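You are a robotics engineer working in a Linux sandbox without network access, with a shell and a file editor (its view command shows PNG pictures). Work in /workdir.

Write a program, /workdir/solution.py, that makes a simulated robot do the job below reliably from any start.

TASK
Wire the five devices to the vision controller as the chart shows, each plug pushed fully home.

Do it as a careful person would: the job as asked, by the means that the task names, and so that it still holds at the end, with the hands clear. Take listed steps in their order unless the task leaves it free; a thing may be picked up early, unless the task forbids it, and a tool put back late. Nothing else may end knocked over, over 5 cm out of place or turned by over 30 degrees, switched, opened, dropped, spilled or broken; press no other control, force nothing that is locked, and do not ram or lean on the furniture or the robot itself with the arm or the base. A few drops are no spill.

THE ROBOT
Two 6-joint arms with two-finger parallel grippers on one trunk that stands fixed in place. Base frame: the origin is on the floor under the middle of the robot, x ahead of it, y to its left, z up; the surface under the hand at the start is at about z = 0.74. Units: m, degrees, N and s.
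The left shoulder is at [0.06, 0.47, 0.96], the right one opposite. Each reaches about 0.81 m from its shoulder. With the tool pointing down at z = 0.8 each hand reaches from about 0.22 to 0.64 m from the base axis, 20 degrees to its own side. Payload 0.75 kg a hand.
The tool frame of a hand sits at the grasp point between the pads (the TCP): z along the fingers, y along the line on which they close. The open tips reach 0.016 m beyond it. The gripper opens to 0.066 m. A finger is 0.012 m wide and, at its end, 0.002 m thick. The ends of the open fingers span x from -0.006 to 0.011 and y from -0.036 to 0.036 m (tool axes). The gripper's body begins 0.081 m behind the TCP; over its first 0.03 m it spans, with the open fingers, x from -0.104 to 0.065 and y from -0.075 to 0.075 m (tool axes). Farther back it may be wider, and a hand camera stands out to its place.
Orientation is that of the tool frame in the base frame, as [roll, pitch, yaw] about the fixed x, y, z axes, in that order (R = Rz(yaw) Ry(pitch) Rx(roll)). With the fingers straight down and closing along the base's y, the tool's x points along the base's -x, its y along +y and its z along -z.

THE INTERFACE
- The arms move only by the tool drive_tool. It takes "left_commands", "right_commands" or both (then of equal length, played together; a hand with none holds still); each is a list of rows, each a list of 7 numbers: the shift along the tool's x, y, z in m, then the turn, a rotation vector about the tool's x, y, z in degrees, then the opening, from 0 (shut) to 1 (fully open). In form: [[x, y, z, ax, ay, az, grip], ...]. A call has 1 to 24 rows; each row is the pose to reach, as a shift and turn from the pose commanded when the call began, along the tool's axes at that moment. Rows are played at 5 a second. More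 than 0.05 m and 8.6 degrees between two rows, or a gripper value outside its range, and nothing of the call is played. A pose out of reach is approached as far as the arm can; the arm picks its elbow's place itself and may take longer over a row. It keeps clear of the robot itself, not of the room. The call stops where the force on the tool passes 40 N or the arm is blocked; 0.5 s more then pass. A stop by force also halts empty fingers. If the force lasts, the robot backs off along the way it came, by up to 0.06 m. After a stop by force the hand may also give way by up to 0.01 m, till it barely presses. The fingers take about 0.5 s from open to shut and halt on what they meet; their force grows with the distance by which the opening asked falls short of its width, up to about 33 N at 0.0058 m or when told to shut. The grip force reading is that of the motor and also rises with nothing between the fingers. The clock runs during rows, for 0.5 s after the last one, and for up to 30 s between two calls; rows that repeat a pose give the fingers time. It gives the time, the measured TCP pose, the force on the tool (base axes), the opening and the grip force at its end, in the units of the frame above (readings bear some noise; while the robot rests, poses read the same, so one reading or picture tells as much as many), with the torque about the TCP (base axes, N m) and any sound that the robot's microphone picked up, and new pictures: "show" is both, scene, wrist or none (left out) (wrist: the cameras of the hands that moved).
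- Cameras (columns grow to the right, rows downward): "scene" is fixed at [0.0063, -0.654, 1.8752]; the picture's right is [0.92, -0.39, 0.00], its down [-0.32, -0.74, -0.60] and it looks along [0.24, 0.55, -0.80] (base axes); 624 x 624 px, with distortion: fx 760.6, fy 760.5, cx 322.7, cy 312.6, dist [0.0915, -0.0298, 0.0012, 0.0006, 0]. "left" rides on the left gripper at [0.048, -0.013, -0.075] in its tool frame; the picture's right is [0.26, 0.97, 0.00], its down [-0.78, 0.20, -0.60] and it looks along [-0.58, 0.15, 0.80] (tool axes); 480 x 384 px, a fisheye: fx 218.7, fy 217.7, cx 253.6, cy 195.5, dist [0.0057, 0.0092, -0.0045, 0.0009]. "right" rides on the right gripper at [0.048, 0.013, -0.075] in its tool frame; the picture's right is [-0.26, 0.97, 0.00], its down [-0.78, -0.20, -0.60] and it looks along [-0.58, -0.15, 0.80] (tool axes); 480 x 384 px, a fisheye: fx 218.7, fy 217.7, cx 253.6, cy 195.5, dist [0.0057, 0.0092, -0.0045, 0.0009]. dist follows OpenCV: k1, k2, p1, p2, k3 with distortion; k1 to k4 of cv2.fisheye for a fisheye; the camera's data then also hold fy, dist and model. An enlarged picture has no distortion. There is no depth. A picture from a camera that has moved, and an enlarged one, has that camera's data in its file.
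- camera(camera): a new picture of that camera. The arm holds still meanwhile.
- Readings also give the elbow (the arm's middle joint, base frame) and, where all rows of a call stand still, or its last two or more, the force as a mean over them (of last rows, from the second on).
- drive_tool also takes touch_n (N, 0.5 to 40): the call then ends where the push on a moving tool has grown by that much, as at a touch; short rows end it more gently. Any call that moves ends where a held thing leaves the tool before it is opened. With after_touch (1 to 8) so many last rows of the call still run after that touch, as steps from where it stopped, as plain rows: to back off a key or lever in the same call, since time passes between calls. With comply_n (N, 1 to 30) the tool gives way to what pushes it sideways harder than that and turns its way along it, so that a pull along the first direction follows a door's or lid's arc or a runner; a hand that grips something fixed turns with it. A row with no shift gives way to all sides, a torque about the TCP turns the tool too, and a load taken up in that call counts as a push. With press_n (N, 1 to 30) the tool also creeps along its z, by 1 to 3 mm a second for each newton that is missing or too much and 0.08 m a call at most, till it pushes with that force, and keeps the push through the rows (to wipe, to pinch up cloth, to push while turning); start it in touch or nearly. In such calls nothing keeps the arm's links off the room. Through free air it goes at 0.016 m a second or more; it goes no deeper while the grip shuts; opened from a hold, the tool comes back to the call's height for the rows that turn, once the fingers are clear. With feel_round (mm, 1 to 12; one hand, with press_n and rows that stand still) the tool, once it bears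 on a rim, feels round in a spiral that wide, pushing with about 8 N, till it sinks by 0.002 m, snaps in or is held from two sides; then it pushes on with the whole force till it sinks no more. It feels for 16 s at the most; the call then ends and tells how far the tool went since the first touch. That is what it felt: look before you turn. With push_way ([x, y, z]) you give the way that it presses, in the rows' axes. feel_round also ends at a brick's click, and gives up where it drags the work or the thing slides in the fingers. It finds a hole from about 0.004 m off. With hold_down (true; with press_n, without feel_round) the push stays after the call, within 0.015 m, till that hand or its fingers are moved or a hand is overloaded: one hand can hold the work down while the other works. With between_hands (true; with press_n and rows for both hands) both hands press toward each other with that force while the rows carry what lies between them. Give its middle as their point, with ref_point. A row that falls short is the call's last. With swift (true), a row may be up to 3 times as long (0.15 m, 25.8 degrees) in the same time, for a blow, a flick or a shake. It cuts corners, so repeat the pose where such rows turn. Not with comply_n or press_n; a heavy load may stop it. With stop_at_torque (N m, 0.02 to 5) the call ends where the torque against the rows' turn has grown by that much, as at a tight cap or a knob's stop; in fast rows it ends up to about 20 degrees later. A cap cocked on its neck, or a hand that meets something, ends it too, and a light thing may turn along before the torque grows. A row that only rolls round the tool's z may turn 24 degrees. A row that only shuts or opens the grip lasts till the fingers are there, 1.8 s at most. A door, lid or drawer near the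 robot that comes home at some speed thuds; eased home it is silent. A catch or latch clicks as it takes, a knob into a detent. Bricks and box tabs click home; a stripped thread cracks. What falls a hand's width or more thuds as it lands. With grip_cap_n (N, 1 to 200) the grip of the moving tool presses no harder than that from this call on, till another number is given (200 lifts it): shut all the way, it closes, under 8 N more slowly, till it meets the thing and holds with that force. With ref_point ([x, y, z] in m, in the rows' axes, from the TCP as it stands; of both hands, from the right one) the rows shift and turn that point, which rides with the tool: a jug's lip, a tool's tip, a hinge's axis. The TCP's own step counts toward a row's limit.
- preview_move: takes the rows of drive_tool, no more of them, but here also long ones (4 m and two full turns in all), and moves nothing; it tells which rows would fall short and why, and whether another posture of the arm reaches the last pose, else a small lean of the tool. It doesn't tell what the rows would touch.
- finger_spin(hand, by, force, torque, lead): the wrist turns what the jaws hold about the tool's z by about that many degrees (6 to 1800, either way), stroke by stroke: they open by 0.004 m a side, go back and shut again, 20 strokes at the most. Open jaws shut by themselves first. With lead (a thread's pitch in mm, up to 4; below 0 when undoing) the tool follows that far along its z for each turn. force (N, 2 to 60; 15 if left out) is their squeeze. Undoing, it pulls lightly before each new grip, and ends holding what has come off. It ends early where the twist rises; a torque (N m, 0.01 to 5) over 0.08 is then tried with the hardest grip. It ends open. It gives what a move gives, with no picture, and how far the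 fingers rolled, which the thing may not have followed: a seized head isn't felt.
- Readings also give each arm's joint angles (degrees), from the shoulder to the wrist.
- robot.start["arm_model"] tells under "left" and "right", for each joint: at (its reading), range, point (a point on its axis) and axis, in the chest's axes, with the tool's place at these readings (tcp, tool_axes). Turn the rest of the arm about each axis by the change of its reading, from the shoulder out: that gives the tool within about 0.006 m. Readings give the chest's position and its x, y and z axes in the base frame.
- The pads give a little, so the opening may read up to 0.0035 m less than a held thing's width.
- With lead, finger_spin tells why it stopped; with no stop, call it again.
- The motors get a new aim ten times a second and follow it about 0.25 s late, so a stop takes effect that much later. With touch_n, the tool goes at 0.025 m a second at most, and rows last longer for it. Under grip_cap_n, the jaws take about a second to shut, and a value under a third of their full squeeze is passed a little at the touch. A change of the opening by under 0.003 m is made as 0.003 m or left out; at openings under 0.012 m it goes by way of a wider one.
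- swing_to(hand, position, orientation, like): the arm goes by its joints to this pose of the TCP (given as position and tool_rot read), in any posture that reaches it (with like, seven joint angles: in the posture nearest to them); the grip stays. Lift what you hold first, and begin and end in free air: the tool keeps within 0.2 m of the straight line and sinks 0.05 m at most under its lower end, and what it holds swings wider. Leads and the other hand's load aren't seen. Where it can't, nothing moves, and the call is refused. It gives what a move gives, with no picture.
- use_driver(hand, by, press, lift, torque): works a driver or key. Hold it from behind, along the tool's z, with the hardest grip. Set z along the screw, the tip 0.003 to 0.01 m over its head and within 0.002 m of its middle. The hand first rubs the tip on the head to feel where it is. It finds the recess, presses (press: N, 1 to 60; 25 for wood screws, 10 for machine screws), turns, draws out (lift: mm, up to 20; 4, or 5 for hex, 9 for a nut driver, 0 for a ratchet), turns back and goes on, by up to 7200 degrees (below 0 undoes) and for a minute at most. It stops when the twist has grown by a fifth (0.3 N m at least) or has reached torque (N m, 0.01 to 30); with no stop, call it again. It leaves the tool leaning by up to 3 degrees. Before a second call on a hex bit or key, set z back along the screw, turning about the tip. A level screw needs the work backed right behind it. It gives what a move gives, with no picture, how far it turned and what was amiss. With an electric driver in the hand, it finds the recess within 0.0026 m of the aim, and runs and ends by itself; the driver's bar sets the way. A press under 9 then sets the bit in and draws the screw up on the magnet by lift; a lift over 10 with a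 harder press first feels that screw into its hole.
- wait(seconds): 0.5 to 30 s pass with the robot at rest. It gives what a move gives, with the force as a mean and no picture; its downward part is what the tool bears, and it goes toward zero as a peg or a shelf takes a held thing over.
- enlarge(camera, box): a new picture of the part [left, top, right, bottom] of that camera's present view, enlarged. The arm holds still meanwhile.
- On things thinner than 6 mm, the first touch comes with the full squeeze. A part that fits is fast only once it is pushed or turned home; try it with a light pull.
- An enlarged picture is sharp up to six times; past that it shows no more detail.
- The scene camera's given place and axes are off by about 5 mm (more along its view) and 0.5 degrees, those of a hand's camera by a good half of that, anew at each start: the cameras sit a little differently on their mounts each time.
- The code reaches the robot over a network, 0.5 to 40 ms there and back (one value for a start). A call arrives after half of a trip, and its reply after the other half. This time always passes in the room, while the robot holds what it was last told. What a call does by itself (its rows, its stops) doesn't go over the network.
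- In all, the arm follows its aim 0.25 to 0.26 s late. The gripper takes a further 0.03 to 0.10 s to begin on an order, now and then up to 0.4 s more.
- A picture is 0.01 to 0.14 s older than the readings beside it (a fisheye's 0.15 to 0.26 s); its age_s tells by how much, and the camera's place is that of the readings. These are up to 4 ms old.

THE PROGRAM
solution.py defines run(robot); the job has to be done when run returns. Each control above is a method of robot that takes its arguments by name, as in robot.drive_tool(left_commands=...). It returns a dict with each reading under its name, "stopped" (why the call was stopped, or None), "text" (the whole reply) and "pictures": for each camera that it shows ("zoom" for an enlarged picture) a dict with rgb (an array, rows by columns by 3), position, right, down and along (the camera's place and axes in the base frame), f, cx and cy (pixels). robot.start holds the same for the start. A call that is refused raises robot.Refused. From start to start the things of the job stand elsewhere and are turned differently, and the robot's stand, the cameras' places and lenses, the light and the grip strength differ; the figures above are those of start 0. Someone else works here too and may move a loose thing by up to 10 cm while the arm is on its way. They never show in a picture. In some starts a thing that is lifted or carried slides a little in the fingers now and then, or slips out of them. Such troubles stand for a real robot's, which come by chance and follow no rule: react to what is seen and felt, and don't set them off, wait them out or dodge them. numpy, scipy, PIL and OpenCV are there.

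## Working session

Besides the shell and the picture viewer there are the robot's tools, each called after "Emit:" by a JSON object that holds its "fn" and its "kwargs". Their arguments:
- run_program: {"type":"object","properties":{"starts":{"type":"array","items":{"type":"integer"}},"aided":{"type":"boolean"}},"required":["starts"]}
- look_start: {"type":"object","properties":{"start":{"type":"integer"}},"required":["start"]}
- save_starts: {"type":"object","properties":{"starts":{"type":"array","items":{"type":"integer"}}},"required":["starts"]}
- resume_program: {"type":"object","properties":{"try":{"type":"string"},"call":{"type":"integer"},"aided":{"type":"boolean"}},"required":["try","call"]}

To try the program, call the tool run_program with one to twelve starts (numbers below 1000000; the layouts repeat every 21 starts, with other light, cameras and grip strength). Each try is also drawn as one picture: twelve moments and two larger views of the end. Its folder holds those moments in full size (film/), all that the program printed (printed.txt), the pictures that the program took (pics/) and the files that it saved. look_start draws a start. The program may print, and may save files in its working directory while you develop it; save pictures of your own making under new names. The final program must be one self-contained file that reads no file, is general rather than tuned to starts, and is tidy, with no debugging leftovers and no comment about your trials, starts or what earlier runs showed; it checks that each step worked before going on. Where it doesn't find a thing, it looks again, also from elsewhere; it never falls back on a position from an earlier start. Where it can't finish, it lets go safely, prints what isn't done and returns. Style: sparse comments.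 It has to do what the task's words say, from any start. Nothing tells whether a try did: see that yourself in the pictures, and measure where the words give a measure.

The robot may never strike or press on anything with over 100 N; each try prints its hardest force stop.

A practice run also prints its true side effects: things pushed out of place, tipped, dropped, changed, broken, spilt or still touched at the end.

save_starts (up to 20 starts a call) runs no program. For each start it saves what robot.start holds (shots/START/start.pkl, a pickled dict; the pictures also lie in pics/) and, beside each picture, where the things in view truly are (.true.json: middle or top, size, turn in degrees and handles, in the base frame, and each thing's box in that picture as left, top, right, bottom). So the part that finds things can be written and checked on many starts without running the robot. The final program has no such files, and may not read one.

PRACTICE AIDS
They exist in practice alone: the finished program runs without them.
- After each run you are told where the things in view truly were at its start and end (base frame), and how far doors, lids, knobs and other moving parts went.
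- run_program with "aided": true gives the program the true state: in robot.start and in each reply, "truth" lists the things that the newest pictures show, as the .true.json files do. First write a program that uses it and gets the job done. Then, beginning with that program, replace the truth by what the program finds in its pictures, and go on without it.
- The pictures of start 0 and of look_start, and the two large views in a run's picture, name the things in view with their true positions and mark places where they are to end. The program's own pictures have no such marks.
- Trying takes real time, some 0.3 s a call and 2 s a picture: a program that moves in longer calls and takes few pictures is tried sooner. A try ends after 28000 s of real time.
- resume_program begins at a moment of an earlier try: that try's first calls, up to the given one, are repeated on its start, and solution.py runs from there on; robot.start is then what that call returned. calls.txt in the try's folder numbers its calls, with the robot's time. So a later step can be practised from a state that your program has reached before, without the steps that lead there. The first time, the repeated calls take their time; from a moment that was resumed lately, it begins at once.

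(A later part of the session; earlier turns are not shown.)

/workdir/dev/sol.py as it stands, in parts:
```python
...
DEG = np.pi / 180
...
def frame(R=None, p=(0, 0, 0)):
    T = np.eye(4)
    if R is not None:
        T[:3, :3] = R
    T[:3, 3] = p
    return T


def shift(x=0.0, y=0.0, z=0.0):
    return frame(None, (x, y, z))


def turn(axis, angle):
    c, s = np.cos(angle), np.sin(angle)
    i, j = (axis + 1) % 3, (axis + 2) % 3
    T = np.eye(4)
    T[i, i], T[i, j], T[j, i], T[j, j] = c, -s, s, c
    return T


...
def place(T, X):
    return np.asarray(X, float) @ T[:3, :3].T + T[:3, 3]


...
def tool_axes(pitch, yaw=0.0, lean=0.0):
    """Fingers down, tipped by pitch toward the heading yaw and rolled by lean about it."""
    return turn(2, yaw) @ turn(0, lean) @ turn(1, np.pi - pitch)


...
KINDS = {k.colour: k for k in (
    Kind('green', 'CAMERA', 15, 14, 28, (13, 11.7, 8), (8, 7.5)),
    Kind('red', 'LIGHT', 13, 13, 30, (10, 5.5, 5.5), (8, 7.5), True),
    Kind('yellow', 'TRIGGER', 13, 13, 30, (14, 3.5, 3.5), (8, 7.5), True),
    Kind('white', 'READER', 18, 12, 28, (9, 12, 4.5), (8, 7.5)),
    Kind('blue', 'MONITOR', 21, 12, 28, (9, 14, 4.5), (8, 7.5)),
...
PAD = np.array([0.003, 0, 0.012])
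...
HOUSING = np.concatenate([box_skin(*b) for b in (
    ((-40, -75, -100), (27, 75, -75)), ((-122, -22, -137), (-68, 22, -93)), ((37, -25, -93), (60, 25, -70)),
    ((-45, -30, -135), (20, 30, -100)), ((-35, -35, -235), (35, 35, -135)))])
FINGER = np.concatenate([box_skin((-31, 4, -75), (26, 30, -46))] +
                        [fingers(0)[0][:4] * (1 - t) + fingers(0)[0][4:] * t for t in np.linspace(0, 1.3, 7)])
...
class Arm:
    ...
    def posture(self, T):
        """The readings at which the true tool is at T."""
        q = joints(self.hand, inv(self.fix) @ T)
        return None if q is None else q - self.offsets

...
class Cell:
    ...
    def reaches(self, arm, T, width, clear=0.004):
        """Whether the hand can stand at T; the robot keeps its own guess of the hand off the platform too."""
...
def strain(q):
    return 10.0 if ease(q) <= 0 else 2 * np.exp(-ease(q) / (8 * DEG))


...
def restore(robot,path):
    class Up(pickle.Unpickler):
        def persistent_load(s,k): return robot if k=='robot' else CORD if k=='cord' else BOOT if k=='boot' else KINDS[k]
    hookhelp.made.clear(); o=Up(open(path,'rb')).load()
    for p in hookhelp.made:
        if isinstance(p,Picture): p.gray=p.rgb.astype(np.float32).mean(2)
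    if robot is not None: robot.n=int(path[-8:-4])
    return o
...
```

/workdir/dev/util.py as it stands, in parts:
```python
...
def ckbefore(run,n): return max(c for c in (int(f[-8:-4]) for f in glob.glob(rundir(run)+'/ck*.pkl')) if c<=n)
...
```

```bash
cd /workdir/dev && cat > t32.py <<'EOF'
from util import *
from scipy.spatial import cKDTree
import itertools
job=restore(None,'/workdir/runs/021_start17/ck%04d.pkl'%ckbefore('021_start17',646))
for a in job.arms.values(): a.offsets[:]=0; a.fix=np.eye(4)
k=KINDS['white']
def G(back,p,lean): return shift(-back)@tool_axes(p*DEG,0,lean*DEG)@frame(None,-PAD)
dense=lambda w:np.concatenate([HOUSING,*[ (FINGER+[0,w/2,0])*[1,s,1] for s in (1,-1)]])
for pb in (-30,-20,-10,0,10):
  for pa in (20,25,30):
    out=[]
    for rho in (45,60,75,90,120,150,180):
        A=place(G(0.021,pa,0),dense(0.027)); B=place(G(0.005,pb,rho),dense(0.02)); n=len(HOUSING)
        out.append('%3.0f/%2.0f'%(cKDTree(A[:n]).query(B[:n])[0].min()*1000,cKDTree(A[n:]).query(B[n:])[0].min()*1000))
    print(pb,pa,*out)
A_,B_=job.arms['right'],job.arms['left']
t=time.time()
for rho in (90,-90,135,-135,180):
  for pb in (-20,-10):
    res=[]
    for x,y,z,h,tilt,roll in itertools.product((0.33,0.39),(-0.08,0,0.08),(0.85,0.9),range(-180,180,30),(-30,0,30),range(-90,91,15)):
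        P=shift(x,y,z)@turn(2,h*DEG)@turn(1,tilt*DEG)@turn(0,roll*DEG)
        Ta,Tb=P@G(0.021,25,0),P@G(0.005,pb,rho)
        if Ta[1,2]<0.1 or Tb[1,2]>-0.1 or Ta[2,2]>-0.3: continue
        c=strain(A_.posture(Ta))
        if c<1: c+=strain(B_.posture(Tb))+strain(A_.posture(P@shift(z=0.06)@G(0.021,25,0)))
        else: continue
        if c<1 and job.reaches(A_,Ta,0.027,0.02) and job.reaches(B_,Tb,0.02,0.02): res.append((round(c,2),x,y,z,h,tilt,roll))
    res.sort(); print(rho,pb,len(res),sorted({r[4] for r in res}),[r for r in res if r[5]==0 and r[3]==0.85][:3],res[:1])
print(time.time()-t)
EOF
python3 t32.py | sed 's/np.float64//g'
```

```text
-30 20   2/ 6  22/ 8  28/10  37/10  88/ 7 135/ 5 173/ 5
-30 25   9/ 7  25/ 8  37/10  44/10  92/ 8 140/ 6 175/ 5
-30 30  16/ 7  29/ 8  45/11  52/11  96/ 9 143/ 6 172/ 4
-20 20   3/ 5  14/ 2  13/ 8  29/ 7  86/ 6 137/ 5 170/ 6
-20 25   2/ 5  18/ 7  21/ 9  34/ 8  89/ 6 138/ 5 166/ 6
-20 30   6/ 5  20/ 7  30/10  40/ 9  91/ 7 138/ 5 161/ 5
-10 20   2/ 3   5/ 4   2/ 4  24/ 4  82/ 5 132/ 4 158/ 7
-10 25   5/ 3   8/ 4   7/ 5  27/ 6  83/ 5 131/ 4 153/ 7
-10 30   2/ 5  13/ 4  14/ 7  30/ 6  84/ 6 130/ 4 148/ 6
0 20   4/ 2   4/ 3   4/ 1  18/ 1  74/ 4 124/ 4 145/ 5
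0 25   3/ 3   2/ 1   3/ 1  20/ 3  75/ 5 123/ 4 140/ 5
0 30   5/ 3   4/ 3   3/ 3  22/ 4  75/ 5 119/ 3 134/ 6
10 20   4/ 3   6/ 3   2/ 5  12/ 2  65/ 4 114/ 4 131/ 3
10 25   1/ 4   5/ 4   4/ 3  12/ 2  65/ 3 109/ 4 125/ 4
10 30   5/ 4   4/ 3   6/ 1  13/ 2  64/ 3 103/ 4 119/ 4
90 -20 167 [-180, -150, 90, 120, 150] [((0.1), 0.33, 0.08, 0.85, 150, 0, -30), ((0.11), 0.33, 0, 0.85, 150, 0, -15), ((0.13), 0.33, 0, 0.85, 150, 0, -30)] [((0.03), 0.33, 0, 0.9, 90, 30, -75)]
90 -10 172 [-180, -150, -120, 90, 120, 150] [((0.11), 0.33, 0.08, 0.85, 150, 0, -30), ((0.14), 0.33, 0, 0.85, 150, 0, -30), ((0.14), 0.33, 0, 0.85, 150, 0, -15)] [((0.03), 0.33, 0, 0.9, 90, 30, -75)]
-90 -20 259 [-30, 0, 30, 60, 90] [((0.08), 0.33, -0.08, 0.85, 30, 0, 60), ((0.08), 0.39, 0, 0.85, 30, 0, 60), ((0.09), 0.33, 0, 0.85, 30, 0, 60)] [((0.04), 0.33, 0, 0.9, 0, -30, 15)]
-90 -10 272 [-30, 0, 30, 60, 90] [((0.08), 0.33, -0.08, 0.85, 30, 0, 60), ((0.11), 0.33, 0, 0.85, 0, 0, 15), ((0.11), 0.39, 0, 0.85, 30, 0, 60)] [((0.03), 0.33, 0, 0.9, 0, -30, 15)]
135 -20 68 [-180, -150, 90, 120, 150] [((0.19), 0.33, 0, 0.85, 150, 0, -60), ((0.2), 0.33, -0.08, 0.85, 150, 0, -60), ((0.43), 0.33, 0.08, 0.85, 150, 0, -60)] [((0.12), 0.33, -0.08, 0.9, 150, 30, -75)]
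135 -10 67 [-180, -150, 90, 120, 150] [((0.22), 0.33, 0, 0.85, 150, 0, -60), ((0.28), 0.33, -0.08, 0.85, 150, 0, -60), ((0.44), 0.33, 0.08, 0.85, 150, 0, -60)] [((0.12), 0.33, -0.08, 0.9, 150, 30, -75)]
-135 -20 95 [-30, 0, 30, 60, 90] [((0.09), 0.39, 0, 0.85, 30, 0, 60), ((0.14), 0.39, -0.08, 0.85, 30, 0, 60), ((0.14), 0.39, 0.08, 0.85, 30, 0, 60)] [((0.03), 0.33, 0, 0.9, 30, 30, 75)]
-135 -10 97 [-30, 0, 30, 60, 90] [((0.26), 0.39, -0.08, 0.85, 60, 0, 60), ((0.3), 0.39, 0.08, 0.85, 30, 0, 60), ((0.55), 0.39, 0, 0.85, 30, 0, 60)] [((0.04), 0.33, 0, 0.9, 30, 30, 75)]
180 -20 12 [-180, 0, 30, 60, 150] [] [((0.38), 0.39, 0.08, 0.9, -180, 30, -75)]
180 -10 12 [-180, -30, 0, 150] [] [((0.18), 0.33, 0, 0.9, -180, 30, -75)]
22.415310859680176
```

```bash
cd /workdir && mkdir -p dev/src_021 && cp src/*.py dev/src_021/ && sed -n 1,8p src/10_geometry.py && sed -n 40,75p src/10_geometry.py && sed -n 90,197p src/30_plugs.py && awk '$1>=374 && $1<=432' runs/021_start17/log.txt | grep -v option | cut -c1-170 | head -60
```

```text
import cv2
import numpy as np
from scipy.spatial.transform import Rotation

MM = 0.001
DEG = np.pi / 180
HANDS = ('left', 'right')
SIDE = {'left': 1.0, 'right': -1.0}


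def twist(d):
    return frame(cv2.Rodrigues(np.array(d[3:6], float))[0], d[:3])


def untwist(T):
    return np.r_[T[:3, 3], Rotation.from_matrix(T[:3, :3]).as_rotvec()]


def unit(v):
    return v / (np.linalg.norm(v, axis=-1, keepdims=True) + 1e-12)


def wrap(a):
    return (a + np.pi) % (2 * np.pi) - np.pi


def heading(T):
    return np.arctan2(T[1, 0], T[0, 0])


def spread(length, angle):
    """Information on a pose that is known to within these lengths and angles."""
    return np.diag(1 / np.r_[np.broadcast_to(length, 3), np.broadcast_to(angle, 3)] ** 2)


def adjoint(T):
    R = T[:3, :3]
    return np.block([[R, np.cross(T[:3, 3], R.T).T], [np.zeros((3, 3)), R]])


def level(P):
    return frame(None, P[:3, 3]) @ turn(2, heading(P))


def hull(pic, T, solid):
    X = place(T, solid)
    order = cv2.convexHull((X[:, :2] / np.maximum(X[:, 2:], 1e-3) * 1000).astype(np.float32), returnPoints=False)[:, 0]
    return solid[order], pic.project(X[order])


def covered(uv, polygon, margin):
    edge = np.roll(polygon, -1, 0) - polygon
    normal = unit(np.c_[edge[:, 1], -edge[:, 0]])
    return ((uv[:, None] - polygon) * normal).sum(-1).max(1) < margin


def silhouette(pic, T, solids, covers=(), spacing=6.0):
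    """Points along the outline of convex solids, with their pixels and outward normals."""
    hulls = [hull(pic, T, s) for s in solids]
    points = []
    for i, (X, uv) in enumerate(hulls):
        edge = np.roll(uv, -1, 0) - uv
        along = np.r_[0, np.cumsum(np.linalg.norm(edge, axis=1) + 1e-9)]
        at = np.linspace(0, along[-1], int(np.clip(along[-1] / spacing, 12, 300)), endpoint=False)
        k = np.searchsorted(along, at, 'right') - 1
        P = X[k] + ((at - along[k]) / np.diff(along)[k])[:, None] * (np.roll(X, -1, 0) - X)[k]
        pixel = pic.project(place(T, P))
        keep = pic.inside(pixel, 4)
        for polygon in [h[1] for j, h in enumerate(hulls) if j != i] + list(covers):
            keep &= ~covered(pixel, polygon, 2.0)
        points.append(np.c_[P, pixel, unit(np.c_[edge[k, 1], -edge[k, 0]]), np.full(len(k), i)][keep])
    points = np.concatenate(points)
    return points[:, :3], points[:, 3:5], points[:, 5:7], points[:, 7].astype(int)


def find_edges(pic, uv, normal, reach, like):
    """How far out along each normal the colour ends, and how clearly."""
    n, side = int(reach) + 5, np.c_[-normal[:, 1], normal[:, 0]]
    line = uv[:, None] + np.arange(-n, n + 1)[:, None] * normal[:, None]
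    rgb = 0
    for s in (-1, 0, 1):
        at = (line + s * side[:, None]).astype(np.float32)
        rgb = rgb + cv2.remap(pic.rgb, at[..., 0], at[..., 1], cv2.INTER_LINEAR, borderMode=cv2.BORDER_REPLICATE) / np.float32(3)
    total = np.cumsum(like(rgb), 1)
    k = np.arange(5, 2 * n - 4)
    step = (total[:, k - 1] - total[:, k - 5] - total[:, k + 4] + total[:, k]) / 4
    rows = np.arange(len(uv))
    best = (step - 0.2 * np.abs(k - n) / n).argmax(1)
    slope = np.linalg.norm(np.gradient(rgb, axis=1), axis=-1)
    near = k[best][:, None] + np.arange(-2, 3)
    peak = near[rows, slope[rows[:, None], near].argmax(1)]
    a, b, c = (slope[rows, peak + i] for i in (-1, 0, 1))
    return peak - n + np.clip(0.5 * (a - c) / np.minimum(a - 2 * b + c, -1e-6), -1, 1), step[rows, best]


def fit_outline(pic, guess, prior, outline, like, reaches):
    """Pose in the camera at which outline(T) lies on the picture's edges, its information and its share of hits."""
    d, info, share = np.zeros(6), np.zeros((6, 6)), 0.0
    for reach in reaches:
        X, uv, normal, _ = outline(guess @ twist(d))
        if len(X) < 8:
            return guess, np.zeros((6, 6)), 0.0
        offset, clear = find_edges(pic, uv, normal, reach, like)
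        target, sigma = uv + offset[:, None] * normal, max(1.0, reach / 4)

        def error(d):
            return ((pic.project(place(guess @ twist(d), X)) - target) * normal).sum(1)

        for scale in (3 * sigma, 1.5 * sigma, sigma):
            e = error(d)
            J = np.stack([error(d + k * 1e-6) - e for k in np.eye(6)], 1) / 1e-6
            w = ramp(clear, 0.15, 0.5) / (1 + (e / (2 * scale)) ** 2) ** 2 / (2.5 * sigma) ** 2
            info = J.T @ (J * w[:, None])
            d = d - np.linalg.solve(info + prior, J.T @ (w * e) + prior @ d)
        share = np.mean(ramp(np.abs(error(d)), 3.5, 0.3) * (clear > 0.3))
    return guess @ twist(d), info, share


def plug_outline(pic, kind, covers=()):
    return lambda T: silhouette(pic, T, [kind.body, kind.sleeve], [hull(pic, T, kind.stub)[1], *covers])


def table_grid(low, high, step, z):
    X, Y = np.meshgrid(np.arange(low[0], high[0], step), np.arange(low[1], high[1], step))
    return np.stack([X, Y, np.full_like(X, z)], -1)


def best_lie(like, grid, kind, eye, step=MM):
    """Scores of the plug's shape on a map of its colour, at the best place for each heading."""
    middle = grid[grid.shape[0] // 2, grid.shape[1] // 2]
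    slant = (middle - eye)[:2] / (eye - middle)[2]
    n, lies = int(0.044 / step), []
    for yaw in np.arange(36) * 10 * DEG:
        def paint(*solids):
            image = np.zeros((2 * n + 1, 2 * n + 1), np.uint8)
            for solid in solids:
                P = place(turn(2, yaw), solid - kind.middle)
                cv2.fillConvexPoly(image, cv2.convexHull(np.int32(((P[:, :2] + P[:, 2:] * slant) / step + n) * 16)), 1, shift=4)
            return image
        body, whole = paint(kind.body), paint(kind.body, kind.sleeve, kind.stub)
        tail = whole - body
        free = paint(kind.pin) if kind.colour == 'white' else 0 * body
        rim = cv2.dilate(paint(kind.body, kind.sleeve, kind.pin), np.ones((7, 7), np.uint8)) & ~cv2.dilate(whole | free, np.ones((3, 3), np.uint8)) & 1
        shape = 0.7 * body / body.sum() + 0.3 * tail / max(tail.sum(), 1) - 0.8 * rim / rim.sum()
        score = cv2.matchTemplate(like, shape.astype(np.float32), cv2.TM_CCORR)
        j, i = np.unravel_index(score.argmax(), score.shape)
        lies.append((float(score[j, i]), frame(None, grid[j + n, i + n]) @ turn(2, yaw) @ frame(None, -kind.middle)))
    return lies


def apart(A, B, kind):
    return np.linalg.norm(place(A, kind.middle)[:2] - place(B, kind.middle)[:2])
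374 ends yellow 0.82 0.78 (True, '[177.9 -2.1 160.0]', 60) (True, '[177.0 -36.8 150.0]', 60)
374 errands (-0.022, 1.1) (0.188, 2.3) 2.4p
374 PLUG yellow right -0.022 [177.9 -2.1 160.0] (0.021, 0) [40.0 0.0 -0.0]
377 lying [0.97] 0.973 [174.4 -4.6 744.7 -0.1 0.5 162.5]
377 hindrance 0.021 0
379 lying [0.95] 0.955 [173.4 -3.9 744.4 -1.1 0.2 162.8]
380 down [-0.3 -0.1 -0.3] [-4.2 -5.7 2.4]
381 grip 11.5
383 STOP right stopped in row 4 (right hand): the force on the tool passed its limit at 40 N (the readings are from after the stop); the commanded pose is now the measure
384 face 0 [-0.0 0.0 0.0]
384 held 0 [0.0 0.0 -0.0 -0.0 -0.0 -0.0]
387 near [-16.6 1.7 -0.2 -0.1 0.3 0.3] F [-4.2 -5.3 2.0] w 11.5
388 face 2 [0.9 -1.0 0.2]
388 held 0.205 [4.5 0.0 4.4 -0.0 -13.9 -0.1]
389 at [-5.2 0.4 -0.2 0.0 -0.1 0.1] F [-6.1 -6.9 1.5] w 11.5
390 face 5 [0.2 0.9 0.4]
390 held 0.223 [4.2 0.1 5.4 -0.1 -16.1 0.1]
391 at [-4.1 0.5 -0.3 -0.1 -0.1 0.1] F [-5.7 -7.7 1.8] w 11.5
392 at [-2.6 -0.7 -0.1 0.1 0.1 -0.0] F [-4.5 -6.2 2.5] w 11.5
393 at [-2.7 0.4 -0.2 0.2 0.1 -0.1] F [-5.6 -7.8 2.0] w 11.5
394 at [-2.9 0.2 0.4 -0.3 0.1 0.2] F [-5.5 -6.8 2.2] w 11.5
395 touch [-0.1 0.3 -0.9 -0.2 -0.0 -0.1] F [-4.9 -6.9 2.0] w 11.5
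396 touch [8.9 -5.4 1.1 -0.1 -0.3 -0.8] F [-6.3 -7.3 2.2] w 11.5
397 face 4 [0.1 0.3 0.1]
397 held 0.207 [-0.0 0.2 3.5 0.2 -14.4 -0.3]
397 missed [9.7 -5.1 1.2 -0.1 -0.4 -0.7] F [-6.3 -7.3 2.2] w 11.5
399 near [-12.0 -1.3 1.6 0.3 -0.1 -0.1] F [-3.1 -5.8 2.7] w 11.5
400 face 3 [0.2 -0.8 -0.1]
400 held 0.209 [4.3 0.1 4.4 0.1 -13.8 -0.2]
401 at [-4.7 -0.8 0.2 0.2 -0.1 -0.4] F [-5.6 -7.4 2.2] w 11.5
402 face 3 [0.0 0.5 -0.1]
402 held 0.199 [4.2 -0.0 4.6 -0.0 -14.0 -0.4]
403 touch [0.4 -0.3 -0.5 -0.3 0.0 0.1] F [-4.9 -6.6 2.2] w 11.5
404 touch [7.8 -6.5 -0.1 -0.4 0.0 -0.5] F [-4.5 -5.8 2.2] w 11.5
405 face 4 [0.1 0.1 0.5]
405 held 0.217 [0.1 0.2 3.6 0.2 -14.9 -0.3]
405 missed [8.5 -6.3 -0.0 -0.4 -0.1 -0.5] F [-4.5 -5.8 2.2] w 11.5
407 near [-12.8 0.2 0.4 -0.1 -0.1 0.2] F [-4.2 -6.5 1.9] w 11.5
408 face 2 [-0.2 -0.5 -0.5]
408 held 0.224 [4.2 0.1 4.7 -0.0 -14.2 -0.2]
409 at [-6.6 -0.6 0.5 0.1 0.0 -0.0] F [-4.5 -6.4 1.9] w 11.5
410 face 2 [-0.0 0.2 0.1]
410 held 0.212 [4.3 0.1 5.1 -0.2 -15.4 -0.2]
411 touch [1.6 0.9 -0.1 0.1 0.0 0.0] F [-5.2 -6.9 1.2] w 11.5
412 touch [8.6 -3.4 0.7 -0.3 -0.1 -0.3] F [-5.6 -6.8 2.9] w 11.5
413 push 6 [11.4 -1.1 -2.9 -0.3 0.4 -0.4] [-13.9 -8.6 2.4]
414 push 10 [14.5 -1.4 -5.4 -0.8 0.5 -0.0] [-17.5 -7.9 -2.1]
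415 relax [14.7 -1.6 -5.6] [-8.9 -6.8 -0.3]
416 face 4 [-0.3 0.7 0.4]
416 held 0.216 [0.3 0.3 3.3 0.2 -15.8 -0.6]
416 missed [15.2 -0.8 -5.1 -0.8 0.6 -0.0] F [-8.9 -6.8 -0.3] w 11.5
418 near [-13.5 1.6 0.6 0.1 0.2 -0.0] F [-3.6 -6.3 1.8] w 11.5
419 face 2 [0.0 -0.8 -0.2]
419 held 0.199 [1.4 0.2 3.9 0.1 -18.5 -0.2]
420 at [-6.0 -0.3 0.5 -0.3 -0.0 0.0] F [-4.5 -6.6 1.2] w 11.5
421 face 3 [0.2 0.0 0.0]
421 held 0.238 [1.0 0.3 3.3 0.1 -16.3 -0.4]
422 touch [1.0 -1.2 -1.6 -0.1 0.1 -0.0] F [-5.1 -6.6 2.3] w 11.5
423 touch [9.3 -6.2 -0.7 -0.1 -0.1 -0.7] F [-6.0 -7.4 2.2] w 11.5
424 face 3 [-0.3 -0.1 -0.6]
```

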